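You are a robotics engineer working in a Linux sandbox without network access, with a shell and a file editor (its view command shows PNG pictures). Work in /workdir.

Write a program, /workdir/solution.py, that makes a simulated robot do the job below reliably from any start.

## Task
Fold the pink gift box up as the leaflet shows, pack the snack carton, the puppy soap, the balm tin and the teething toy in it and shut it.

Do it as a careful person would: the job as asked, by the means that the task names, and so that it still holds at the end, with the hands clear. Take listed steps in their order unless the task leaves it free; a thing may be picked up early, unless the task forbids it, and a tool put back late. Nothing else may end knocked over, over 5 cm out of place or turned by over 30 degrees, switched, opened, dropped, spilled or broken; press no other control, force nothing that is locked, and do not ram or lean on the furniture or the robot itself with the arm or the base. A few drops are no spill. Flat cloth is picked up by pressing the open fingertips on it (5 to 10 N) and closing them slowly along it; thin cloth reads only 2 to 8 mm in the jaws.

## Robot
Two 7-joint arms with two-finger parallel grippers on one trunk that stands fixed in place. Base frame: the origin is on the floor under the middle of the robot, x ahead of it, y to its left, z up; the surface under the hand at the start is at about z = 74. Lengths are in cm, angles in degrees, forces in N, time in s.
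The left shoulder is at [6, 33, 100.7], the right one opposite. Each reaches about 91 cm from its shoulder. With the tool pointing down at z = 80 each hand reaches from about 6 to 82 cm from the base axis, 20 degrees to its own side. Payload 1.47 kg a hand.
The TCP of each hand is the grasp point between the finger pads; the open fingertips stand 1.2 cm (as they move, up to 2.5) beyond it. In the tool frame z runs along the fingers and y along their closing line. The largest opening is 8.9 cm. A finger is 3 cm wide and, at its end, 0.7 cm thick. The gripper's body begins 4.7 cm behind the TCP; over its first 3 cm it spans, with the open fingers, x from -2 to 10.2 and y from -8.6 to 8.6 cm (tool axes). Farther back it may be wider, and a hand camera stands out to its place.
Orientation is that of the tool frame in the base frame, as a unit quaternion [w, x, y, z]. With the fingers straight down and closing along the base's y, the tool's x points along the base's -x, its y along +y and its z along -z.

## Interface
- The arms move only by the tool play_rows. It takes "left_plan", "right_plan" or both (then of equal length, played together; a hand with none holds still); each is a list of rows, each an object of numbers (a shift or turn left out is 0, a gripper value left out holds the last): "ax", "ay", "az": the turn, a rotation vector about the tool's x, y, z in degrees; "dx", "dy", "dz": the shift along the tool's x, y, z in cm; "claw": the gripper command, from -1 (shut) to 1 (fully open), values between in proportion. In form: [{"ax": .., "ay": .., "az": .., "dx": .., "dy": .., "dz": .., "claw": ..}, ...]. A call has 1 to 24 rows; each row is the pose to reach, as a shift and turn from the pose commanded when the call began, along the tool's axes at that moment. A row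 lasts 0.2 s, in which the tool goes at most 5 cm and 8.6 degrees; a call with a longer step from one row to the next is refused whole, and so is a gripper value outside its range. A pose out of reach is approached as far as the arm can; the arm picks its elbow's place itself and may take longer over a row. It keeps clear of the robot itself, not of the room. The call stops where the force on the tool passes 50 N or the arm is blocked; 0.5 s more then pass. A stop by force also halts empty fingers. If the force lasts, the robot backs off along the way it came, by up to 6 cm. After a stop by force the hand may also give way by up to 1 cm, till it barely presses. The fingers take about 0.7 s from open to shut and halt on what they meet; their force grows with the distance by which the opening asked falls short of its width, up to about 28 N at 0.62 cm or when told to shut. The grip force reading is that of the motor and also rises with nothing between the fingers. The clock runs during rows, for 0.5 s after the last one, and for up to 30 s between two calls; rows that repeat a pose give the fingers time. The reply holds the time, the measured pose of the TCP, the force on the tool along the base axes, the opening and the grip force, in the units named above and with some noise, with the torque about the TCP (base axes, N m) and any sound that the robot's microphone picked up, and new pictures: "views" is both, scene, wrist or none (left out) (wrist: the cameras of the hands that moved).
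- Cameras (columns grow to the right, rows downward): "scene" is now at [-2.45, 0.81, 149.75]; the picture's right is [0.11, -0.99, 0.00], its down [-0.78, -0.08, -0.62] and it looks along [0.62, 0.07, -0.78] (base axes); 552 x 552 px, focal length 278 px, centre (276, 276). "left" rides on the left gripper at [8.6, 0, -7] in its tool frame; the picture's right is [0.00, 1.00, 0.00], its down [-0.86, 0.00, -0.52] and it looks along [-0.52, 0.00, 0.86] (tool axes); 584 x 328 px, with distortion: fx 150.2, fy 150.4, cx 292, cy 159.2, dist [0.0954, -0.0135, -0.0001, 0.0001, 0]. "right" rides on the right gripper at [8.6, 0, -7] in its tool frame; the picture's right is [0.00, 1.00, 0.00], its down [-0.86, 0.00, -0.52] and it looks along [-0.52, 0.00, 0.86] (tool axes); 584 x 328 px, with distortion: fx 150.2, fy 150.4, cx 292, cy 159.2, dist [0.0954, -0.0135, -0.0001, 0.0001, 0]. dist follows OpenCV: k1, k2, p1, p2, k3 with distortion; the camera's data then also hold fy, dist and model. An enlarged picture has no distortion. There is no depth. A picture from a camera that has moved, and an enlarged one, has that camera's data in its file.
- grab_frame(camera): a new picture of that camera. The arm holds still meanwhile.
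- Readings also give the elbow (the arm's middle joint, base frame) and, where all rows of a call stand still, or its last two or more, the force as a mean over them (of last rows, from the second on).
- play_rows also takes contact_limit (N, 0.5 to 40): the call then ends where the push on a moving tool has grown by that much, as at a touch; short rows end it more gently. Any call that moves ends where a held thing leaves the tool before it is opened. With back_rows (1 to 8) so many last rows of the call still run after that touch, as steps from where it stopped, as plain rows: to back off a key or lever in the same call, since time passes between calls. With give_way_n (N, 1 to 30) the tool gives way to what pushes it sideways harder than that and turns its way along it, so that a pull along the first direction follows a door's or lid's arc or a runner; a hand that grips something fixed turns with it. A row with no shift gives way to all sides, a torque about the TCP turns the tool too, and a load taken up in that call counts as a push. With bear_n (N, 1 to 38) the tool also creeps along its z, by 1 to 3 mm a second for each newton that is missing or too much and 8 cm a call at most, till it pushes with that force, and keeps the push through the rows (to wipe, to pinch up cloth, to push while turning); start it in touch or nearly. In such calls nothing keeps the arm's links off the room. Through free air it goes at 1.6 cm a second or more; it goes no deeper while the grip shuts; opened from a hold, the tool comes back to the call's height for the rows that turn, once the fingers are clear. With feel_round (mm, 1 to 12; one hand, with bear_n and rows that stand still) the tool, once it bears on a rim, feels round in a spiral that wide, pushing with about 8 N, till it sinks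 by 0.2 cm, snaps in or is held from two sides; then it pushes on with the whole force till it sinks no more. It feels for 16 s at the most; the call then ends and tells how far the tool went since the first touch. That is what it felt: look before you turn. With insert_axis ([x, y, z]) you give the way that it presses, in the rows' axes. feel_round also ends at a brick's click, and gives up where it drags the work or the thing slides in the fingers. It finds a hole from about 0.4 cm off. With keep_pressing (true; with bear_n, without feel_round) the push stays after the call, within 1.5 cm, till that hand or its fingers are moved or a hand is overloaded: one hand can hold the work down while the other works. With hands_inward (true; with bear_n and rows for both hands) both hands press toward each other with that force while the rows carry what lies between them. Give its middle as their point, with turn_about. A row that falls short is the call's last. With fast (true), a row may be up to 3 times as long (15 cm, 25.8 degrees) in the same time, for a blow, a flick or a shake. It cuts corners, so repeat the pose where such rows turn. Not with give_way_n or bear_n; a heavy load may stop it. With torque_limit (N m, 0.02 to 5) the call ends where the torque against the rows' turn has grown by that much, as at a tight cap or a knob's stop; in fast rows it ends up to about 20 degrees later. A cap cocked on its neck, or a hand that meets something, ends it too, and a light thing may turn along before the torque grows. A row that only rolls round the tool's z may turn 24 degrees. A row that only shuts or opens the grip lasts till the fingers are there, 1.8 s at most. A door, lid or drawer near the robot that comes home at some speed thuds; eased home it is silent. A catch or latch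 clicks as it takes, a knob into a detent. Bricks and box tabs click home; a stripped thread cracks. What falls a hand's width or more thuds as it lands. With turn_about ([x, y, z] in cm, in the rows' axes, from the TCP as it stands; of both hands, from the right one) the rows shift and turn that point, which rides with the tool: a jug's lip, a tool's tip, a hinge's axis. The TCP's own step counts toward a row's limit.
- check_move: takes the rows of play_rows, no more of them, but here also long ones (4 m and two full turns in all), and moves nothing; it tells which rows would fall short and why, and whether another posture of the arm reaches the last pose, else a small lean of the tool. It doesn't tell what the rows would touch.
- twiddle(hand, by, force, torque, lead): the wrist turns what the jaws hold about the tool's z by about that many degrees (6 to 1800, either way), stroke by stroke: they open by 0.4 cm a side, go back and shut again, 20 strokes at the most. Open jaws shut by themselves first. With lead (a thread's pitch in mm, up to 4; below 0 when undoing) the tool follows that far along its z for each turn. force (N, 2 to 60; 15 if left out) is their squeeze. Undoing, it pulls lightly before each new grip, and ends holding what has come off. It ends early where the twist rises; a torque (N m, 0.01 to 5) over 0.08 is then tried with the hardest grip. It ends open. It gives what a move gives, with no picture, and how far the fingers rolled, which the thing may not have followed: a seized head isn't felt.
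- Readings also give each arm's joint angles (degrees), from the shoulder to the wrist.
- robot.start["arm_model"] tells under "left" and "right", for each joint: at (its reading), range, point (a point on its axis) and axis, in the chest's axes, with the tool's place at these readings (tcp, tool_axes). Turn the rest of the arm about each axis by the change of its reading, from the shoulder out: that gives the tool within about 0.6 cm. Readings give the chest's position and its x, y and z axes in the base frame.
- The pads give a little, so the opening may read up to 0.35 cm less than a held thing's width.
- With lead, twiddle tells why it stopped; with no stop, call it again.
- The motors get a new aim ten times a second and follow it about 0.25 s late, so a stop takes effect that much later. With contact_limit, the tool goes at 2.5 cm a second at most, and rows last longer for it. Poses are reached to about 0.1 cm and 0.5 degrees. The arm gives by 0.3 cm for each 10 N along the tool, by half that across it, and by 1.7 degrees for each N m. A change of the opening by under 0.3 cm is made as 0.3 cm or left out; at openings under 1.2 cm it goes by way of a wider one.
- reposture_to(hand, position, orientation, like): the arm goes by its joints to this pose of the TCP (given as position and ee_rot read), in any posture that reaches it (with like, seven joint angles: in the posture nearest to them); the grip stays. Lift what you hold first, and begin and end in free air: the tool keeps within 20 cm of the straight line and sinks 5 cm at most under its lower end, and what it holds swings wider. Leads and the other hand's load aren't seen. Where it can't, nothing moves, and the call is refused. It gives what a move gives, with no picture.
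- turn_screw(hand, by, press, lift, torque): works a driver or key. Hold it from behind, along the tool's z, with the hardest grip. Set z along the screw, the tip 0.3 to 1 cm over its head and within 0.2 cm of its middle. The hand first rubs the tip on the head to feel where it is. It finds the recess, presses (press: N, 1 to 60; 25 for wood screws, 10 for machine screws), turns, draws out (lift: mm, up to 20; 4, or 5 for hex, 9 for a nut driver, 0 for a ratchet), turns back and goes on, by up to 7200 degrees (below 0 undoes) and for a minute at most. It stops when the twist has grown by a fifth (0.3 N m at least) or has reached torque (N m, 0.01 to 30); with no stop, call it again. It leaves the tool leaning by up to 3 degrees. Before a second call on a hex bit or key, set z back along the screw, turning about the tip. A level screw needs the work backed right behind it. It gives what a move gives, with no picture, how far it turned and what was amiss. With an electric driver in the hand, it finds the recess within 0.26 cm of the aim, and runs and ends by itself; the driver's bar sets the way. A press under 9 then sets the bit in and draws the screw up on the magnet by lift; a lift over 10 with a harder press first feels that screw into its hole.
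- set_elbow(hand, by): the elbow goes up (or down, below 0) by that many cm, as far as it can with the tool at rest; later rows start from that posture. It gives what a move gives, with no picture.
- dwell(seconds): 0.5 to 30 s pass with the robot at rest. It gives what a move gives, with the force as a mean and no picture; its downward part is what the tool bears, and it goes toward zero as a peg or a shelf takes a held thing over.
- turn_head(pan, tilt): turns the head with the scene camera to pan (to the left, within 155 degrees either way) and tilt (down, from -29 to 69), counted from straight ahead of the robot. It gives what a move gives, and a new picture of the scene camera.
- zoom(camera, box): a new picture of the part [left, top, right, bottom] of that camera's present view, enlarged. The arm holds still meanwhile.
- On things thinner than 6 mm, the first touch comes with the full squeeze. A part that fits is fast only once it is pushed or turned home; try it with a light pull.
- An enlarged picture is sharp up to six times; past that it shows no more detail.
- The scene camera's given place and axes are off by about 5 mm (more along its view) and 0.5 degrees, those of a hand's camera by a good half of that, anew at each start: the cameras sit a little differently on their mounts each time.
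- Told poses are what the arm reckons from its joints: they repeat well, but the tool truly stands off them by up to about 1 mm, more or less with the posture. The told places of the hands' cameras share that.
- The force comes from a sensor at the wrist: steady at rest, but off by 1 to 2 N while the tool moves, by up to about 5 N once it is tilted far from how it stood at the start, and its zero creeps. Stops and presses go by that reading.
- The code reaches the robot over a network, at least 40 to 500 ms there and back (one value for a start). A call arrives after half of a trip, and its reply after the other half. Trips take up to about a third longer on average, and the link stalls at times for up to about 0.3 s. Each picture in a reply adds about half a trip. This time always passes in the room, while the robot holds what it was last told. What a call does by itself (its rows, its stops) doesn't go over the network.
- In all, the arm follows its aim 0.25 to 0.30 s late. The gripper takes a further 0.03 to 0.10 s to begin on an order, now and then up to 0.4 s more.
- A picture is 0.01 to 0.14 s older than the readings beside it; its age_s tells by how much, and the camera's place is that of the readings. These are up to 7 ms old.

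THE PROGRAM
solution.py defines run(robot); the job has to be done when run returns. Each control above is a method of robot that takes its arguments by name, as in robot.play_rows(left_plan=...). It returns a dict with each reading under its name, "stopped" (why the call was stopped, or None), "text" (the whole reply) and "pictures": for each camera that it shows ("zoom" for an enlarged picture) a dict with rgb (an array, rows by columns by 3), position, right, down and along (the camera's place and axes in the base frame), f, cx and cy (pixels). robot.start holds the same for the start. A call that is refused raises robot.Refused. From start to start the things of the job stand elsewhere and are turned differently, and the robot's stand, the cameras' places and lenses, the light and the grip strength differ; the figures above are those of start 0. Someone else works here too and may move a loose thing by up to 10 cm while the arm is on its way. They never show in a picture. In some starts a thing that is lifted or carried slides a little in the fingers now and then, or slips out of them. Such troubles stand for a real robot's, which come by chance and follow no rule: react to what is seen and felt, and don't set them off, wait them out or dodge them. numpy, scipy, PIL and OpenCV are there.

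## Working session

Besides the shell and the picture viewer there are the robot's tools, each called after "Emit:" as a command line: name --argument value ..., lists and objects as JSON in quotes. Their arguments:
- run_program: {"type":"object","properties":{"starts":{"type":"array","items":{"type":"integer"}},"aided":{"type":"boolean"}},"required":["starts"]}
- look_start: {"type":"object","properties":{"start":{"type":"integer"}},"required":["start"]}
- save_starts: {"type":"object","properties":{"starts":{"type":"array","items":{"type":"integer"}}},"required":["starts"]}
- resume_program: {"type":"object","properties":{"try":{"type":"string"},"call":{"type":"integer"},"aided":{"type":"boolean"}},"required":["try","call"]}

Start 0 reads:
t: 0.0
left_position: [44.71, 26.47, 104.04]
left_ee_rot: [0.001, 0.0, 1.0, 0.0]
left_ft_force: [0.0, 0.0, 0.0]
left_wrist_torque: [0.0, 0.0, 0.0]
left_width: 8.89
left_gripper_force: 0.0
left_joint angles: [71.2, -28.9, -49.8, 121.1, -22.1, 79.3, -150.6]
left_elbow: [6.22, 44.9, 127.99]
right_position: [44.02, -14.35, 106.38]
right_ee_rot: [0.001, 0.0, 1.0, 0.0]
right_ft_force: [0.0, 0.0, 0.0]
right_wrist_torque: [0.0, 0.0, 0.0]
right_width: 8.89
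right_gripper_force: 0.2
right_joint angles: [86.9, -19.4, -51.7, 112.3, -15.4, 80.3, -140.5]
right_elbow: [9.8, -39.8, 129.4]
chest position: [-0.0, -0.0, 100.7]
chest axes: [[1.0, 0.0004, 0.0], [-0.0004, 1.0, 0.0], [0.0, 0.0, 1.0]]
head pan, tilt: [6.0, 51.4]
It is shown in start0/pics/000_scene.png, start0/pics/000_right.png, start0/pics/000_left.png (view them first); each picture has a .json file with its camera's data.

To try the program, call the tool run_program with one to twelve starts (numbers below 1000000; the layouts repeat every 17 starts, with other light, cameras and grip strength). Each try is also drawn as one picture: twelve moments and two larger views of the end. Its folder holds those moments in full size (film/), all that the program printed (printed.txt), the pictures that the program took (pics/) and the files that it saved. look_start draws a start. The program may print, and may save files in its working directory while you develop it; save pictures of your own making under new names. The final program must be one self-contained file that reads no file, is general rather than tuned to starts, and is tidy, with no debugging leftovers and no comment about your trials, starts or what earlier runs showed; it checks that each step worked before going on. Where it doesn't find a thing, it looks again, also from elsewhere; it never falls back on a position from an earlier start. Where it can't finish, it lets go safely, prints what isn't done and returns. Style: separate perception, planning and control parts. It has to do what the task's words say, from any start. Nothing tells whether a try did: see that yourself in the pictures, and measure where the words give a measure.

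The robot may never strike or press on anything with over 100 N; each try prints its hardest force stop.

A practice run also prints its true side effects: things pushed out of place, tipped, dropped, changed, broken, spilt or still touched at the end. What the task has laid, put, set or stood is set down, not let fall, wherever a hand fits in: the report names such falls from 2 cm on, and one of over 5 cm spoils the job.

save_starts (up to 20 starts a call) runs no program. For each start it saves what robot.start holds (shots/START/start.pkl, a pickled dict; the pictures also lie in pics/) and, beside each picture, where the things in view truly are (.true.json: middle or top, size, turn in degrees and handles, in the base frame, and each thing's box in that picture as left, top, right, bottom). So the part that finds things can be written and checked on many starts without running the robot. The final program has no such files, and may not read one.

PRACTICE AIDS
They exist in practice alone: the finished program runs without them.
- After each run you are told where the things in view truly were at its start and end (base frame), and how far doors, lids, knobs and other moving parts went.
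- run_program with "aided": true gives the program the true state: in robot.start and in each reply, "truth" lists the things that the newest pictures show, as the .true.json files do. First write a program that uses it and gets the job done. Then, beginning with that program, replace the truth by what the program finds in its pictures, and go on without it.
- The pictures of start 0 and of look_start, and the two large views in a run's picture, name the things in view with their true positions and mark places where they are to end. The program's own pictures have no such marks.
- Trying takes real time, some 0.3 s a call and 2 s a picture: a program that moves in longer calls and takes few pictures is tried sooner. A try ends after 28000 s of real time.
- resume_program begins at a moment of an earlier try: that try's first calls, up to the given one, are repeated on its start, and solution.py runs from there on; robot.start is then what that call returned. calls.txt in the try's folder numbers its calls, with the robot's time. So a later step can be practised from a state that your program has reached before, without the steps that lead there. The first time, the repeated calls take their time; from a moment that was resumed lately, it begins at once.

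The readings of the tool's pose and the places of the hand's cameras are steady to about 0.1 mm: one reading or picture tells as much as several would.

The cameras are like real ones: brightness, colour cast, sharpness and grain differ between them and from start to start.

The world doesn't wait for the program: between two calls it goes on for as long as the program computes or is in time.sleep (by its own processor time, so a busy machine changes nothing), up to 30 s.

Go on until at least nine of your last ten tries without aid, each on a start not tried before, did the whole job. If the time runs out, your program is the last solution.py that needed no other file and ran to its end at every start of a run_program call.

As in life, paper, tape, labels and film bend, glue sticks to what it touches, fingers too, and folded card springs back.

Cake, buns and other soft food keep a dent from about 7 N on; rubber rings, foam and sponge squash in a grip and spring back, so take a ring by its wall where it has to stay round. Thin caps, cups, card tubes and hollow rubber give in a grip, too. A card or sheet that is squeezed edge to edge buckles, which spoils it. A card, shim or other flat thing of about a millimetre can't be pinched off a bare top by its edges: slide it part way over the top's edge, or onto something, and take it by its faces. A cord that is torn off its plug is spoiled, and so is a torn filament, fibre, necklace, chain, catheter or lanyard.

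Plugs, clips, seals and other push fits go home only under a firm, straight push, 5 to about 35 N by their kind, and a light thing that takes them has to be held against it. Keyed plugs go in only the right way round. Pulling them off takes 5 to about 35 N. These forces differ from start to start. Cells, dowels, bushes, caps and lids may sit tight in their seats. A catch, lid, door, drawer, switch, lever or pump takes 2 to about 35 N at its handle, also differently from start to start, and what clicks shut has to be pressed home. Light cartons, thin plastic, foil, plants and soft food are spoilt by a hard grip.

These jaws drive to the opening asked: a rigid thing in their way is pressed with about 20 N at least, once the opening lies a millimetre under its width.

```bash
cd /workdir && ls -laR . | head -50 && cat start0/pics/*.json && nproc && free -g && python3 -c "import numpy, scipy, cv2, PIL; print(numpy.__version__, scipy.__version__, cv2.__version__, PIL.__version__)"; python3 --version; pip list 2>/dev/null
```

```text
.:
total 16
drwxr-xr-x  4 agent agent 4096 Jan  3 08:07 .
drwxr-xr-x 22 root  root  4096 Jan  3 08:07 ..
drwxr-xr-x  2 agent agent 4096 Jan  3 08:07 pics
drwxr-xr-x  3 agent agent 4096 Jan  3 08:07 start0

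./pics:
total 8
drwxr-xr-x 2 agent agent 4096 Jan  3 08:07 .
drwxr-xr-x 4 agent agent 4096 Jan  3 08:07 ..

./start0:
total 12
drwxr-xr-x 3 agent agent 4096 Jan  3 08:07 .
drwxr-xr-x 4 agent agent 4096 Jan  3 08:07 ..
drwxr-xr-x 2 agent agent 4096 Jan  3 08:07 pics

./start0/pics:
total 988
drwxr-xr-x 2 agent agent   4096 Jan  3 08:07 .
drwxr-xr-x 3 agent agent   4096 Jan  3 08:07 ..
-rw-r--r-- 1 agent agent    272 Jan  1  1970 000_left.json
-rw-r--r-- 1 agent agent 263948 Jan  1  1970 000_left.png
-rw-r--r-- 1 agent agent    270 Jan  1  1970 000_right.json
-rw-r--r-- 1 agent agent 267252 Jan  1  1970 000_right.png
-rw-r--r-- 1 agent agent    195 Jan  1  1970 000_scene.json
-rw-r--r-- 1 agent agent 451658 Jan  1  1970 000_scene.png
{"position": [36.14, 26.5, 110.92], "right": [-0.0003, 1.0, -0.001], "down": [0.8546, 0.0008, 0.5194], "along": [0.5194, -0.0007, -0.8546], "f": 150.2, "cx": 292.0, "cy": 159.2, "fy": 150.4, "dist": [0.0954, -0.0135, -0.0001, 0.0001, 0], "model": "radial", "age_s": 0.122}{"position": [35.49, -14.26, 113.39], "right": [-0.0009, 1.0, -0.0018], "down": [0.8542, 0.0017, 0.52], "along": [0.52, -0.001, -0.8542], "f": 150.2, "cx": 292.0, "cy": 159.2, "fy": 150.4, "dist": [0.0954, -0.0135, -0.0001, 0.0001, 0], "model": "radial", "age_s": 0.121}{"position": [-2.45, 0.81, 149.75], "right": [0.1051, -0.9945, 0.0], "down": [-0.7768, -0.0821, -0.6244], "along": [0.6209, 0.0656, -0.7811], "f": 278.1, "cx": 276.0, "cy": 276.0, "age_s": 0.098}2
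               total        used        free      shared  buff/cache   available
Mem:               3           0           3           0           0           3
Swap:              0           0           0
2.3.5 1.16.1 4.12.0 12.3.0
Python 3.13.15
```

View /workdir/start0/pics/000_scene.png

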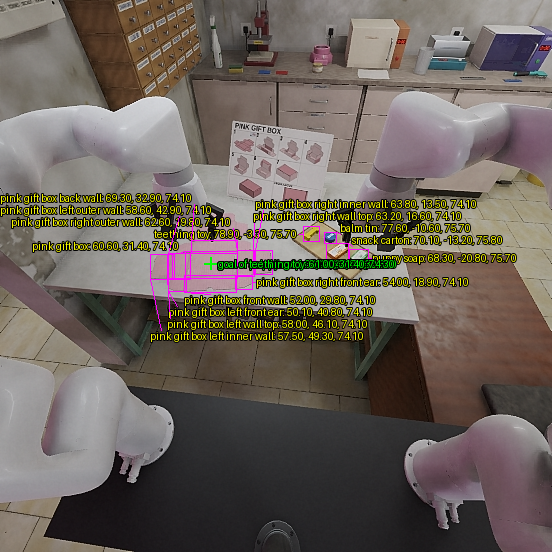

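View /workdir/start0/pics/000_right.png

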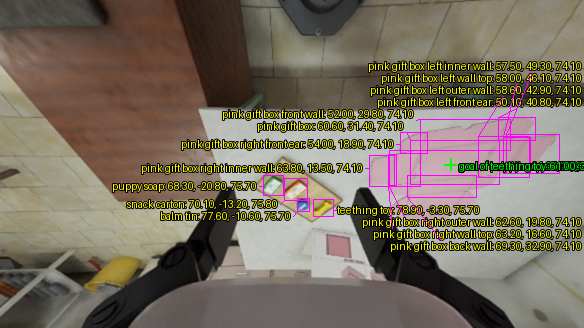

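View /workdir/start0/pics/000_left.png

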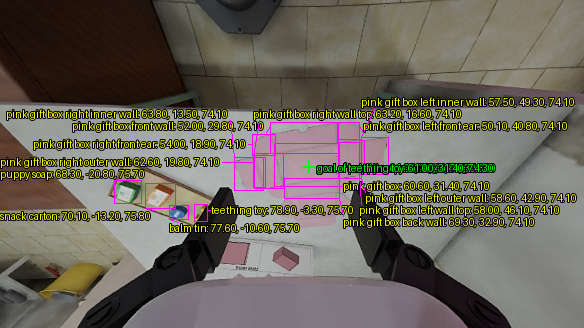

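Emit:
save_starts --starts '[0,1,2,3,4,5,6,7,8,9,10,11,12,13,14,15,16]'

```text
shots/0: start.pkl, pics/000_scene.true.json, pics/000_right.true.json, pics/000_left.true.json
shots/1: start.pkl, pics/000_scene.true.json, pics/000_right.true.json, pics/000_left.true.json
shots/2: start.pkl, pics/000_scene.true.json, pics/000_right.true.json, pics/000_left.true.json
shots/3: start.pkl, pics/000_scene.true.json, pics/000_right.true.json, pics/000_left.true.json
shots/4: start.pkl, pics/000_scene.true.json, pics/000_right.true.json, pics/000_left.true.json
shots/5: start.pkl, pics/000_scene.true.json, pics/000_right.true.json, pics/000_left.true.json
shots/6: start.pkl, pics/000_scene.true.json, pics/000_right.true.json, pics/000_left.true.json
shots/7: start.pkl, pics/000_scene.true.json, pics/000_right.true.json, pics/000_left.true.json
shots/8: start.pkl, pics/000_scene.true.json, pics/000_right.true.json, pics/000_left.true.json
shots/9: start.pkl, pics/000_scene.true.json, pics/000_right.true.json, pics/000_left.true.json
shots/10: start.pkl, pics/000_scene.true.json, pics/000_right.true.json, pics/000_left.true.json
shots/11: start.pkl, pics/000_scene.true.json, pics/000_right.true.json, pics/000_left.true.json
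shots/12: start.pkl, pics/000_scene.true.json, pics/000_right.true.json, pics/000_left.true.json
shots/13: start.pkl, pics/000_scene.true.json, pics/000_right.true.json, pics/000_left.true.json
shots/14: start.pkl, pics/000_scene.true.json, pics/000_right.true.json, pics/000_left.true.json
shots/15: start.pkl, pics/000_scene.true.json, pics/000_right.true.json, pics/000_left.true.json
shots/16: start.pkl, pics/000_scene.true.json, pics/000_right.true.json, pics/000_left.true.json
```

```bash
cd /workdir && ls shots/0 shots/0/pics && cat shots/0/pics/000_scene.true.json && echo && cat shots/0/pics/000_left.true.json && python3 -c "
import pickle
d=pickle.load(open('shots/0/start.pkl','rb'))
for k,v in d.items():
    if k=='pictures':
        for c,p in v.items(): print(c,{a:(b.shape if hasattr(b,'shape') else b) for a,b in p.items()})
    else: print(k,v)
"
```

```text
shots/0:
pics
start.pkl

shots/0/pics:
000_left.json
000_left.png
000_left.true.json
000_right.json
000_right.png
000_right.true.json
000_scene.json
000_scene.png
000_scene.true.json
{"time_s": 0.0, "things": [{"name": "pink gift box", "centre": [60.6, 31.4, 74.1], "size": [17.6, 11.8, 0.3], "yaw": -80.0, "tilt": 0, "foot_top_z": [74.0, 74.3], "box": [185, 251, 237, 278]}, {"name": "snack carton", "centre": [70.1, -13.2, 75.8], "size": [7.0, 4.2, 2.0], "yaw": 137.0, "tilt": 0, "foot_top_z": [74.8, 76.8], "box": [326, 243, 348, 261]}, {"name": "pink gift box inside", "top": [61.0, 31.4, 74.3], "size": [13.2, 9.1], "yaw": -80.0}, {"name": "puppy soap", "centre": [68.3, -20.8, 75.7], "size": [6.0, 4.0, 1.9], "yaw": 144.0, "tilt": 0, "foot_top_z": [74.8, 76.7], "box": [349, 249, 368, 266]}, {"name": "balm tin", "centre": [77.6, -10.6, 75.7], "size": [4.4, 4.4, 1.8], "yaw": 140.0, "tilt": 0, "foot_top_z": [74.8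, 76.6], "box": [324, 232, 336, 243]}, {"name": "teething toy", "centre": [78.9, -3.3, 75.7], "size": [7.0, 2.9, 1.8], "yaw": 145.0, "tilt": 0, "foot_top_z": [74.8, 76.6], "box": [303, 226, 319, 241]}, {"name": "pink gift box front wall", "centre": [52.0, 29.8, 74.1], "moves": "turns", "axis": [-0.17, 0.98, 0.0], "pivot": [54.8, 30.3, 74.1], "now": 0.0, "shut_open": [90.0, 0.0], "box": [184, 275, 236, 292]}, {"name": "pink gift box right front ear", "centre": [54.0, 18.9, 74.1], "handles": [[54.7, 16.9, 74.1]], "moves": "turns", "axis": [-0.98, -0.17, 0.0], "pivot": [53.3, 21.5, 74.1], "now": -0.0, "shut_open": [90.0, 0.0], "box": [235, 275, 252, 289]}, {"name": "pink gift box left front ear", "centre": [50.1, 40.8, 74.1], "handles": [[50.2, 42.9, 74.1]], "moves": "turns", "axis": [0.98, 0.17, 0.0], "pivot": [50.4, 38.2, 74.1], "now": -0.0, "shut_open": [90.0, 0.0], "box": [168, 278, 186, 291]}, {"name": "pink gift box right outer wall", "centre": [62.6, 19.8, 74.1], "moves": "turns", "axis": [-0.98, -0.17, 0.0], "pivot": [62.1, 22.7, 74.1], "now": -0.0, "shut_open": [90.0, 0.0], "box": [237, 250, 254, 276]}, {"name": "pink gift box right wall top", "centre": [63.2, 16.6, 74.1], "moves": "turns", "axis": [-0.98, -0.17, 0.0], "pivot": [63.1, 17.0, 74.1], "now": 0.0, "shut_open": [90.0, 0.0], "box": [253, 251, 255, 274]}, {"name": "pink gift box left outer wall", "centre": [58.6, 42.9, 74.1], "moves": "turns", "axis": [0.98, 0.17, 0.0], "pivot": [59.1, 40.1, 74.1], "now": -0.0, "shut_open": [90.0, 0.0], "box": [168, 253, 190, 279]}, {"name": "pink gift box right inner wall", "centre": [63.8, 13.5, 74.1], "handles": [[64.1, 11.4, 74.1]], "moves": "turns", "axis": [-0.98, -0.17, 0.0], "pivot": [63.3, 16.3, 74.1], "now": 0.0, "shut_open": [90.0, 0.0], "box": [255, 250, 272, 274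]}, {"name": "pink gift box left wall top", "centre": [58.0, 46.1, 74.1], "moves": "turns", "axis": [0.98, 0.17, 0.0], "pivot": [58.1, 45.8, 74.1], "now": 0.0, "shut_open": [90.0, 0.0], "box": [167, 254, 174, 278]}, {"name": "pink gift box back wall", "centre": [69.3, 32.9, 74.1], "moves": "turns", "axis": [0.17, -0.98, 0.0], "pivot": [66.4, 32.4, 74.1], "now": -0.0, "shut_open": [90.0, 0.0], "box": [191, 240, 237, 253]}, {"name": "pink gift box left inner wall", "centre": [57.5, 49.3, 74.1], "handles": [[57.1, 51.3, 74.1]], "moves": "turns", "axis": [0.98, 0.17, 0.0], "pivot": [58.0, 46.4, 74.1], "now": 0.0, "shut_open": [90.0, 0.0], "box": [150, 254, 172, 279]}]}
{"time_s": 0.0, "things": [{"name": "pink gift box", "centre": [60.6, 31.4, 74.1], "size": [17.6, 11.8, 0.3], "yaw": -80.0, "tilt": 0, "foot_top_z": [74.0, 74.3], "box": [274, 143, 339, 186]}, {"name": "snack carton", "centre": [70.1, -13.2, 75.8], "size": [7.0, 4.2, 2.0], "yaw": 137.0, "tilt": 0, "foot_top_z": [74.8, 76.8], "box": [145, 183, 175, 208]}, {"name": "pink gift box inside", "top": [61.0, 31.4, 74.3], "size": [13.2, 9.1], "yaw": -80.0}, {"name": "puppy soap", "centre": [68.3, -20.8, 75.7], "size": [6.0, 4.0, 1.9], "yaw": 144.0, "tilt": 0, "foot_top_z": [74.8, 76.7], "box": [114, 180, 141, 203]}, {"name": "balm tin", "centre": [77.6, -10.6, 75.7], "size": [4.4, 4.4, 1.8], "yaw": 140.0, "tilt": 0, "foot_top_z": [74.8, 76.6], "box": [169, 205, 188, 219]}, {"name": "teething toy", "centre": [78.9, -3.3, 75.7], "size": [7.0, 2.9, 1.8], "yaw": 145.0, "tilt": 0, "foot_top_z": [74.8, 76.6], "box": [194, 204, 207, 221]}, {"name": "pink gift box front wall", "centre": [52.0, 29.8, 74.1], "moves": "turns", "axis": [-0.17, 0.98, 0.0], "pivot": [54.8, 30.3, 74.1], "now": 0.0, "shut_open": [90.0, 0.0], "box": [270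, 122, 338, 153]}, {"name": "pink gift box right front ear", "centre": [54.0, 18.9, 74.1], "handles": [[54.7, 16.9, 74.1]], "moves": "turns", "axis": [-0.98, -0.17, 0.0], "pivot": [53.3, 21.5, 74.1], "now": -0.0, "shut_open": [90.0, 0.0], "box": [252, 134, 275, 155]}, {"name": "pink gift box left front ear", "centre": [50.1, 40.8, 74.1], "handles": [[50.2, 42.9, 74.1]], "moves": "turns", "axis": [0.98, 0.17, 0.0], "pivot": [50.4, 38.2, 74.1], "now": -0.0, "shut_open": [90.0, 0.0], "box": [337, 122, 359, 142]}, {"name": "pink gift box right outer wall", "centre": [62.6, 19.8, 74.1], "moves": "turns", "axis": [-0.98, -0.17, 0.0], "pivot": [62.1, 22.7, 74.1], "now": -0.0, "shut_open": [90.0, 0.0], "box": [254, 153, 283, 188]}, {"name": "pink gift box right wall top", "centre": [63.2, 16.6, 74.1], "moves": "turns", "axis": [-0.98, -0.17, 0.0], "pivot": [63.1, 17.0, 74.1], "now": 0.0, "shut_open": [90.0, 0.0], "box": [253, 157, 265, 187]}, {"name": "pink gift box left outer wall", "centre": [58.6, 42.9, 74.1], "moves": "turns", "axis": [0.98, 0.17, 0.0], "pivot": [59.1, 40.1, 74.1], "now": -0.0, "shut_open": [90.0, 0.0], "box": [338, 139, 361, 178]}, {"name": "pink gift box right inner wall", "centre": [63.8, 13.5, 74.1], "handles": [[64.1, 11.4, 74.1]], "moves": "turns", "axis": [-0.98, -0.17, 0.0], "pivot": [63.3, 16.3, 74.1], "now": 0.0, "shut_open": [90.0, 0.0], "box": [234, 157, 263, 190]}, {"name": "pink gift box left wall top", "centre": [58.0, 46.1, 74.1], "moves": "turns", "axis": [0.98, 0.17, 0.0], "pivot": [58.1, 45.8, 74.1], "now": 0.0, "shut_open": [90.0, 0.0], "box": [359, 140, 364, 174]}, {"name": "pink gift box back wall", "centre": [69.3, 32.9, 74.1], "moves": "turns", "axis": [0.17, -0.98, 0.0], "pivot": [66.4, 32.4, 74.1], "now": -0.0, "shut_open": [90.0, 0.0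], "box": [284, 178, 339, 198]}, {"name": "pink gift box left inner wall", "centre": [57.5, 49.3, 74.1], "handles": [[57.1, 51.3, 74.1]], "moves": "turns", "axis": [0.98, 0.17, 0.0], "pivot": [58.0, 46.4, 74.1], "now": 0.0, "shut_open": [90.0, 0.0], "box": [361, 137, 388, 174]}]}stopped None
text t: 0.0
left_position: [44.71, 26.47, 104.04]
left_ee_rot: [0.001, 0.0, 1.0, 0.0]
left_ft_force: [0.0, 0.0, 0.0]
left_wrist_torque: [0.0, 0.0, 0.0]
left_width: 8.89
left_gripper_force: 0.0
left_joint angles: [71.2, -28.9, -49.8, 121.1, -22.1, 79.3, -150.6]
left_elbow: [6.22, 44.9, 127.99]
right_position: [44.02, -14.35, 106.38]
right_ee_rot: [0.001, 0.0, 1.0, 0.0]
right_ft_force: [0.0, 0.0, 0.0]
right_wrist_torque: [0.0, 0.0, 0.0]
right_width: 8.89
right_gripper_force: 0.2
right_joint angles: [86.9, -19.4, -51.7, 112.3, -15.4, 80.3, -140.5]
right_elbow: [9.8, -39.8, 129.4]
chest position: [-0.0, -0.0, 100.7]
chest axes: [[1.0, 0.0004, 0.0], [-0.0004, 1.0, 0.0], [0.0, 0.0, 1.0]]
head pan, tilt: [6.0, 51.4]
t 0.0
left_position [44.71, 26.47, 104.04]
left_ee_rot [0.001, 0.0, 1.0, 0.0]
left_ft_force [0.0, 0.0, 0.0]
left_wrist_torque [0.0, 0.0, 0.0]
left_width 8.89
left_gripper_force 0.0
left_joint angles [71.2, -28.9, -49.8, 121.1, -22.1, 79.3, -150.6]
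left_elbow [6.22, 44.9, 127.99]
right_position [44.02, -14.35, 106.38]
right_ee_rot [0.001, 0.0, 1.0, 0.0]
right_ft_force [0.0, 0.0, 0.0]
right_wrist_torque [0.0, 0.0, 0.0]
right_width 8.89
right_gripper_force 0.2
right_joint angles [86.9, -19.4, -51.7, 112.3, -15.4, 80.3, -140.5]
right_elbow [9.8, -39.8, 129.4]
chest position [-0.0, -0.0, 100.7]
chest axes [[1.0, 0.0004, 0.0], [-0.0004, 1.0, 0.0], [0.0, 0.0, 1.0]]
head pan, tilt [6.0, 51.4]
scene {'position': (3,), 'right': (3,), 'down': (3,), 'along': (3,), 'f': 278.1, 'cx': 276.0, 'cy': 276.0, 'age_s': 0.098, 'rgb': (552, 552, 3)}
right {'position': (3,), 'right': (3,), 'down': (3,), 'along': (3,), 'f': 150.2, 'cx': 292.0, 'cy': 159.2, 'fy': 150.4, 'dist': (5,), 'model': 'radial', 'age_s': 0.121, 'rgb': (328, 584, 3)}
left {'position': (3,), 'right': (3,), 'down': (3,), 'along': (3,), 'f': 150.2, 'cx': 292.0, 'cy': 159.2, 'fy': 150.4, 'dist': (5,), 'model': 'radial', 'age_s': 0.122, 'rgb': (328, 584, 3)}
arm_model {'left': {'at': [71.24, -28.91, -49.84, 121.08, -22.15, 79.29, -150.57], 'range': [[-175.0, 175.0], [-116.0, 118.0], [-175.0, 175.0], [-3.0, 181.0], [-175.0, 175.0], [-95.0, 178.0], [-175.0, 175.0]], 'point': [[6.0, 33.0, 0.0], [6.0, 33.0, 0.0], [1.44, 46.41, 25.65], [6.2, 44.9, 27.28], [38.09, 30.22, 28.01], [38.09, 30.22, 28.01], [44.72, 26.48, 18.32]], 'axis': [[0.0, 0.0, -1.0], [0.9469, 0.3215, 0.0], [0.1555, -0.4578, -0.8754], [0.3955, 0.8408, -0.3695], [-0.8555, 0.4837, 0.1848], [0.4923, 0.8704, 0.001], [-0.0015, -0.0004, 1.0]], 'slides': [False, False, False, False, False, False, False], 'tcp': [44.74, 26.48, 3.34], 'tool_axes': [[-1.0, 0.0011, -0.0015], [0.0011, 1.0, 0.0004], [0.0015, 0.0004, -1.0]]}, 'right': {'at': [86.89, -19.35, -51.72, 112.28, -15.38, 80.28, -140.54], 'range': [[-175.0, 175.0],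 [-116.0, 118.0], [-175.0, 175.0], [-3.0, 181.0], [-175.0, 175.0], [-95.0, 178.0], [-175.0, 175.0]], 'point': [[6.0, -33.0, 0.0], [6.0, -33.0, 0.0], [5.47, -42.69, 27.64], [9.75, -39.85, 28.72], [38.1, -19.19, 30.35], [38.1, -19.19, 30.35], [43.99, -14.37, 20.66]], 'axis': [[0.0, 0.0, 1.0], [-0.9985, 0.0543, 0.0], [-0.018, -0.3309, 0.9435], [-0.5785, 0.7731, 0.2601], [0.7615, 0.6261, -0.1677], [-0.6353, 0.7723, -0.0013], [0.0018, -0.0003, -1.0]], 'slides': [False, False, False, False, False, False, False], 'tcp': [44.02, -14.37, 5.68], 'tool_axes': [[-1.0, 0.0003, -0.0018], [0.0003, 1.0, -0.0003], [0.0018, -0.0003, -1.0]]}}
```

```bash
cd /workdir && mkdir -p tmp && python3 -c "
import json,pickle
from PIL import Image
for s in range(17):
    T={}
    for c in ['scene','left','right']:
        for t in json.load(open(f'shots/{s}/pics/000_{c}.true.json'))['things']: T[t['name']]=t
    d=pickle.load(open(f'shots/{s}/start.pkl','rb'))
    print(s, d['left_position'], d['right_position'], d['chest position'], d['head pan, tilt'])
    for n,t in T.items():
        if 'size' in t: print('    ',n,t.get('centre',t.get('top')),t['size'],t['yaw'])
    print('    ',[n.replace('pink gift box ','') for n,t in T.items() if 'size' not in t])
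W=Image.new('RGB',(552*3,552*2))
for k in range(3):
  for i in range(6):
    s=k*6+i
    if s<17: W.paste(Image.open(f'shots/{s}/pics/000_scene.png'),(552*(i%3),552*(i//3)))
  W.save(f'tmp/m{k}.png')
"
```

```text
0 [44.71, 26.47, 104.04] [44.02, -14.35, 106.38] [-0.0, -0.0, 100.7] [6.0, 51.4]
     pink gift box [60.6, 31.4, 74.1] [17.6, 11.8, 0.3] -80.0
     snack carton [70.1, -13.2, 75.8] [7.0, 4.2, 2.0] 137.0
     pink gift box inside [61.0, 31.4, 74.3] [13.2, 9.1] -80.0
     puppy soap [68.3, -20.8, 75.7] [6.0, 4.0, 1.9] 144.0
     balm tin [77.6, -10.6, 75.7] [4.4, 4.4, 1.8] 140.0
     teething toy [78.9, -3.3, 75.7] [7.0, 2.9, 1.8] 145.0
     ['front wall', 'right front ear', 'left front ear', 'right outer wall', 'right wall top', 'left outer wall', 'right inner wall', 'left wall top', 'back wall', 'left inner wall']
1 [42.8, 17.6, 102.37] [44.76, -67.06, 102.35] [0.01, -0.0, 100.7] [12.3, 51.8]
     pink gift box [65.4, 27.5, 74.1] [17.6, 11.8, 0.3] 42.0
     snack carton [74.3, -18.3, 75.8] [7.0, 4.2, 2.0] -79.0
     pink gift box inside [65.1, 27.8, 74.3] [13.2, 9.1] 42.0
     puppy soap [80.2, -13.2, 75.7] [6.0, 4.0, 1.9] -72.0
     balm tin [66.7, -16.2, 75.7] [4.4, 4.4, 1.8] -76.0
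     teething toy [61.5, -21.3, 75.7] [7.0, 2.9, 1.8] -71.0
     ['left inner wall', 'left wall top', 'left back ear', 'left outer wall', 'left lid wing', 'left front ear', 'back wall', 'lid', 'front wall', 'tuck flap']
2 [41.18, 21.19, 103.41] [42.93, -17.31, 103.76] [0.0, -0.02, 100.7] [-5.8, 45.2]
     pink gift box [58.4, 24.5, 74.1] [17.6, 11.8, 0.3] -82.0
     snack carton [61.5, -18.7, 75.8] [7.0, 4.2, 2.0] -110.0
     pink gift box inside [58.8, 24.5, 74.3] [13.2, 9.1] -82.0
     puppy soap [69.2, -17.3, 75.7] [6.0, 4.0, 1.9] -103.0
     balm tin [56.1, -12.9, 75.7] [4.4, 4.4, 1.8] -107.0
     teething toy [48.9, -14.6, 75.7] [7.0, 2.9, 1.8] -102.0
     gift goods board [59.1, -16.4, 74.6] [16.0, 28.0, 1.2] -107.0
     ['front wall', 'right front ear', 'left front ear', 'right outer wall', 'left outer wall', 'right wall top', 'left wall top', 'right inner wall', 'left inner wall']
3 [44.16, 13.81, 98.41] [46.27, -25.19, 97.66] [-0.0, 0.02, 100.7] [-2.9, 61.7]
     pink gift box [55.9, 21.1, 74.1] [17.6, 11.8, 0.3] -101.0
     snack carton [67.8, -24.6, 75.8] [7.0, 4.2, 2.0] -171.0
     pink gift box inside [56.3, 21.0, 74.3] [13.2, 9.1] -101.0
     puppy soap [72.7, -30.7, 75.7] [6.0, 4.0, 1.9] -164.0
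     balm tin [70.4, -17.1, 75.7] [4.4, 4.4, 1.8] -168.0
     teething toy [65.4, -11.6, 75.7] [7.0, 2.9, 1.8] -163.0
     gift goods board [68.7, -21.3, 74.6] [16.0, 28.0, 1.2] -168.0
     ['right front ear', 'front wall', 'right outer wall', 'right wall top', 'right inner wall', 'right back ear', 'left front ear', 'back wall', 'left outer wall']
4 [42.79, 17.71, 102.29] [41.39, -20.73, 102.74] [0.02, -0.01, 100.72] [8.4, 54.3]
     pink gift box [55.9, 20.7, 74.1] [17.6, 11.8, 0.3] -109.0
     snack carton [70.8, -14.6, 75.8] [7.0, 4.2, 2.0] 117.0
     pink gift box inside [56.2, 20.5, 74.3] [13.2, 9.1] -109.0
     puppy soap [66.5, -21.1, 75.7] [6.0, 4.0, 1.9] 124.0
     balm tin [78.7, -14.7, 75.7] [4.4, 4.4, 1.8] 120.0
     teething toy [82.5, -8.3, 75.7] [7.0, 2.9, 1.8] 125.0
     ['right front ear', 'front wall', 'right outer wall', 'right wall top', 'right inner wall', 'left front ear', 'right back ear', 'back wall', 'left outer wall', 'left wall top']
5 [44.31, 13.34, 104.68] [42.74, -17.77, 103.94] [-0.01, -0.01, 100.7] [5.7, 39.4]
     pink gift box [55.5, 22.3, 74.1] [17.6, 11.8, 0.3] -88.0
     snack carton [59.9, -24.0, 75.8] [7.0, 4.2, 2.0] -159.0
     pink gift box inside [55.9, 22.3, 74.3] [13.2, 9.1] -88.0
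     puppy soap [65.9, -29.1, 75.7] [6.0, 4.0, 1.9] -152.0
     balm tin [60.9, -16.2, 75.7] [4.4, 4.4, 1.8] -156.0
     teething toy [54.9, -11.8, 75.7] [7.0, 2.9, 1.8] -151.0
     gift goods board [60.1, -20.7, 74.6] [16.0, 28.0, 1.2] -156.0
     ['right front ear', 'front wall', 'right outer wall', 'right wall top', 'right inner wall', 'left front ear', 'right back ear', 'back wall', 'left outer wall']
6 [44.39, 13.03, 99.46] [33.3, -62.3, 103.16] [-0.02, -0.01, 100.71] [4.2, 51.1]
     pink gift box [61.0, 19.5, 74.1] [17.6, 11.8, 0.3] -139.0
     snack carton [67.0, -24.9, 75.8] [7.0, 4.2, 2.0] -105.0
     pink gift box inside [61.2, 19.2, 74.3] [13.2, 9.1] -139.0
     puppy soap [74.6, -22.9, 75.7] [6.0, 4.0, 1.9] -98.0
     balm tin [61.2, -19.7, 75.7] [4.4, 4.4, 1.8] -102.0
     teething toy [54.2, -22.0, 75.7] [7.0, 2.9, 1.8] -97.0
     ['right inner wall', 'right wall top', 'right front ear', 'right outer wall', 'right back ear', 'front wall', 'back wall', 'right lid wing', 'left front ear', 'lid']
7 [42.04, 19.36, 102.33] [58.24, -31.08, 97.75] [0.0, -0.01, 100.69] [4.3, 47.5]
     pink gift box [57.5, 24.4, 74.1] [17.6, 11.8, 0.3] -43.0
     snack carton [60.7, -16.8, 75.8] [7.0, 4.2, 2.0] 67.0
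     pink gift box inside [57.8, 24.6, 74.3] [13.2, 9.1] -43.0
     puppy soap [52.9, -17.8, 75.7] [6.0, 4.0, 1.9] 74.0
     balm tin [65.7, -22.9, 75.7] [4.4, 4.4, 1.8] 70.0
     teething toy [73.0, -21.6, 75.7] [7.0, 2.9, 1.8] 75.0
     gift goods board [63.0, -19.3, 74.6] [16.0, 28.0, 1.2] 70.0
     ['left front ear', 'front wall', 'left outer wall', 'left wall top', 'left inner wall', 'right front ear', 'left back ear', 'right outer wall', 'back wall']
8 [40.26, 22.79, 106.34] [46.61, -64.87, 100.35] [0.0, 0.0, 100.7] [13.8, 55.2]
     pink gift box [55.8, 30.2, 74.1] [17.6, 11.8, 0.3] -82.0
     snack carton [62.1, -10.0, 75.8] [7.0, 4.2, 2.0] 46.0
     pink gift box inside [56.2, 30.3, 74.3] [13.2, 9.1] -82.0
     puppy soap [54.5, -8.1, 75.7] [6.0, 4.0, 1.9] 53.0
     balm tin [64.6, -17.5, 75.7] [4.4, 4.4, 1.8] 49.0
     teething toy [71.9, -18.9, 75.7] [7.0, 2.9, 1.8] 54.0
     ['front wall', 'right front ear', 'right outer wall', 'left front ear', 'right wall top', 'right inner wall', 'left outer wall', 'right back ear', 'back wall', 'left wall top']
9 [40.17, 22.95, 108.37] [46.97, -64.44, 100.44] [0.01, 0.0, 100.68] [15.2, 40.3]
     pink gift box [49.4, 33.3, 74.1] [17.6, 11.8, 0.3] -90.0
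     snack carton [69.6, -18.5, 75.8] [7.0, 4.2, 2.0] -154.0
     pink gift box inside [49.8, 33.3, 74.3] [13.2, 9.1] -90.0
     puppy soap [76.1, -23.0, 75.7] [6.0, 4.0, 1.9] -147.0
     balm tin [69.9, -10.7, 75.7] [4.4, 4.4, 1.8] -151.0
     teething toy [63.6, -6.8, 75.7] [7.0, 2.9, 1.8] -146.0
     ['right front ear', 'right outer wall', 'front wall', 'right wall top', 'right inner wall', 'right back ear', 'back wall', 'left front ear', 'left outer wall', 'right lid wing']
10 [44.86, 11.5, 99.97] [38.93, -24.94, 105.38] [-0.02, -0.01, 100.71] [1.0, 47.8]
     pink gift box [56.9, 14.1, 74.1] [17.6, 11.8, 0.3] -127.0
     snack carton [56.5, -24.8, 75.8] [7.0, 4.2, 2.0] 85.0
     pink gift box inside [57.2, 13.9, 74.3] [13.2, 9.1] -127.0
     puppy soap [49.4, -28.1, 75.7] [6.0, 4.0, 1.9] 92.0
     balm tin [63.1, -29.0, 75.7] [4.4, 4.4, 1.8] 88.0
     teething toy [69.6, -25.4, 75.7] [7.0, 2.9, 1.8] 93.0
     ['right front ear', 'right outer wall', 'front wall', 'right wall top', 'right inner wall', 'right back ear', 'back wall', 'left front ear', 'left outer wall', 'left wall top']
11 [36.28, 14.68, 108.13] [47.53, -24.29, 101.4] [-0.0, -0.01, 100.7] [1.4, 46.8]
     pink gift box [55.6, 21.8, 74.1] [17.6, 11.8, 0.3] -101.0
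     snack carton [71.7, -17.2, 75.8] [7.0, 4.2, 2.0] 72.0
     pink gift box inside [56.0, 21.7, 74.3] [13.2, 9.1] -101.0
     puppy soap [64.0, -18.8, 75.7] [6.0, 4.0, 1.9] 79.0
     balm tin [77.2, -22.8, 75.7] [4.4, 4.4, 1.8] 75.0
     teething toy [84.3, -20.9, 75.7] [7.0, 2.9, 1.8] 80.0
     gift goods board [74.2, -19.4, 74.6] [16.0, 28.0, 1.2] 75.0
     ['right front ear', 'front wall', 'right outer wall', 'right wall top', 'right inner wall', 'left front ear', 'right back ear', 'back wall', 'left outer wall']
12 [40.68, 22.16, 103.75] [44.31, -13.47, 104.42] [0.01, 0.01, 100.68] [4.0, 52.4]
     pink gift box [57.1, 24.2, 74.1] [17.6, 11.8, 0.3] -109.0
     snack carton [64.3, -8.5, 75.8] [7.0, 4.2, 2.0] 26.0
     pink gift box inside [57.5, 24.1, 74.3] [13.2, 9.1] -109.0
     puppy soap [57.9, -4.0, 75.7] [6.0, 4.0, 1.9] 33.0
     balm tin [64.1, -16.4, 75.7] [4.4, 4.4, 1.8] 29.0
     teething toy [70.5, -20.2, 75.7] [7.0, 2.9, 1.8] 34.0
     gift goods board [64.5, -11.8, 74.6] [16.0, 28.0, 1.2] 29.0
     ['right front ear', 'front wall', 'right outer wall', 'right wall top', 'right inner wall', 'left front ear', 'right back ear', 'left outer wall', 'back wall']
13 [37.58, 10.84, 106.91] [53.98, -29.17, 100.03] [-0.02, 0.01, 100.7] [-5.6, 46.2]
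     pink gift box [63.2, 24.5, 74.1] [17.6, 11.8, 0.3] -90.0
     snack carton [67.6, -28.5, 75.8] [7.0, 4.2, 2.0] -145.0
     pink gift box inside [63.6, 24.5, 74.3] [13.2, 9.1] -90.0
     puppy soap [74.7, -31.9, 75.7] [6.0, 4.0, 1.9] -138.0
     balm tin [66.5, -20.7, 75.7] [4.4, 4.4, 1.8] -142.0
     teething toy [59.6, -18.0, 75.7] [7.0, 2.9, 1.8] -137.0
     gift goods board [66.9, -25.3, 74.6] [16.0, 28.0, 1.2] -142.0
     ['right front ear', 'front wall', 'right wall top', 'right outer wall', 'right inner wall', 'left front ear']
14 [41.34, 20.81, 104.43] [48.03, -23.0, 100.77] [-0.02, -0.0, 100.7] [0.6, 41.5]
     pink gift box [57.8, 22.8, 74.1] [17.6, 11.8, 0.3] -108.0
     snack carton [66.6, -18.4, 75.8] [7.0, 4.2, 2.0] -127.0
     pink gift box inside [58.2, 22.7, 74.3] [13.2, 9.1] -108.0
     puppy soap [74.4, -19.4, 75.7] [6.0, 4.0, 1.9] -120.0
     balm tin [63.3, -11.2, 75.7] [4.4, 4.4, 1.8] -124.0
     teething toy [55.9, -10.7, 75.7] [7.0, 2.9, 1.8] -119.0
     gift goods board [65.0, -15.5, 74.6] [16.0, 28.0, 1.2] -124.0
     ['right front ear', 'front wall', 'right outer wall', 'right wall top', 'right inner wall', 'left front ear', 'left outer wall', 'right back ear', 'back wall']
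15 [43.27, 16.41, 106.18] [41.91, -19.64, 106.46] [-0.02, -0.01, 100.71] [5.3, 38.8]
     pink gift box [57.6, 15.4, 74.1] [17.6, 11.8, 0.3] -3.0
     snack carton [76.7, -15.9, 75.8] [7.0, 4.2, 2.0] -86.0
     pink gift box inside [57.7, 15.8, 74.3] [13.2, 9.1] -3.0
     puppy soap [83.2, -11.5, 75.7] [6.0, 4.0, 1.9] -79.0
     balm tin [69.5, -12.7, 75.7] [4.4, 4.4, 1.8] -83.0
     teething toy [63.6, -17.2, 75.7] [7.0, 2.9, 1.8] -78.0
     ['left wall top', 'left outer wall', 'left inner wall', 'left back ear', 'left front ear', 'back wall', 'front wall', 'left lid wing', 'lid', 'right outer wall']
16 [41.99, 19.39, 105.27] [36.25, -14.81, 108.17] [0.01, 0.0, 100.69] [6.8, 53.0]
     pink gift box [58.9, 27.9, 74.1] [17.6, 11.8, 0.3] -104.0
     snack carton [58.5, -15.0, 75.8] [7.0, 4.2, 2.0] -108.0
     pink gift box inside [59.2, 27.8, 74.3] [13.2, 9.1] -104.0
     puppy soap [66.1, -13.4, 75.7] [6.0, 4.0, 1.9] -101.0
     balm tin [52.9, -9.3, 75.7] [4.4, 4.4, 1.8] -105.0
     teething toy [45.8, -11.3, 75.7] [7.0, 2.9, 1.8] -100.0
     gift goods board [56.0, -12.7, 74.6] [16.0, 28.0, 1.2] -105.0
     ['right front ear', 'front wall', 'right outer wall', 'right wall top', 'right inner wall', 'right back ear', 'left front ear', 'back wall', 'left outer wall']
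```

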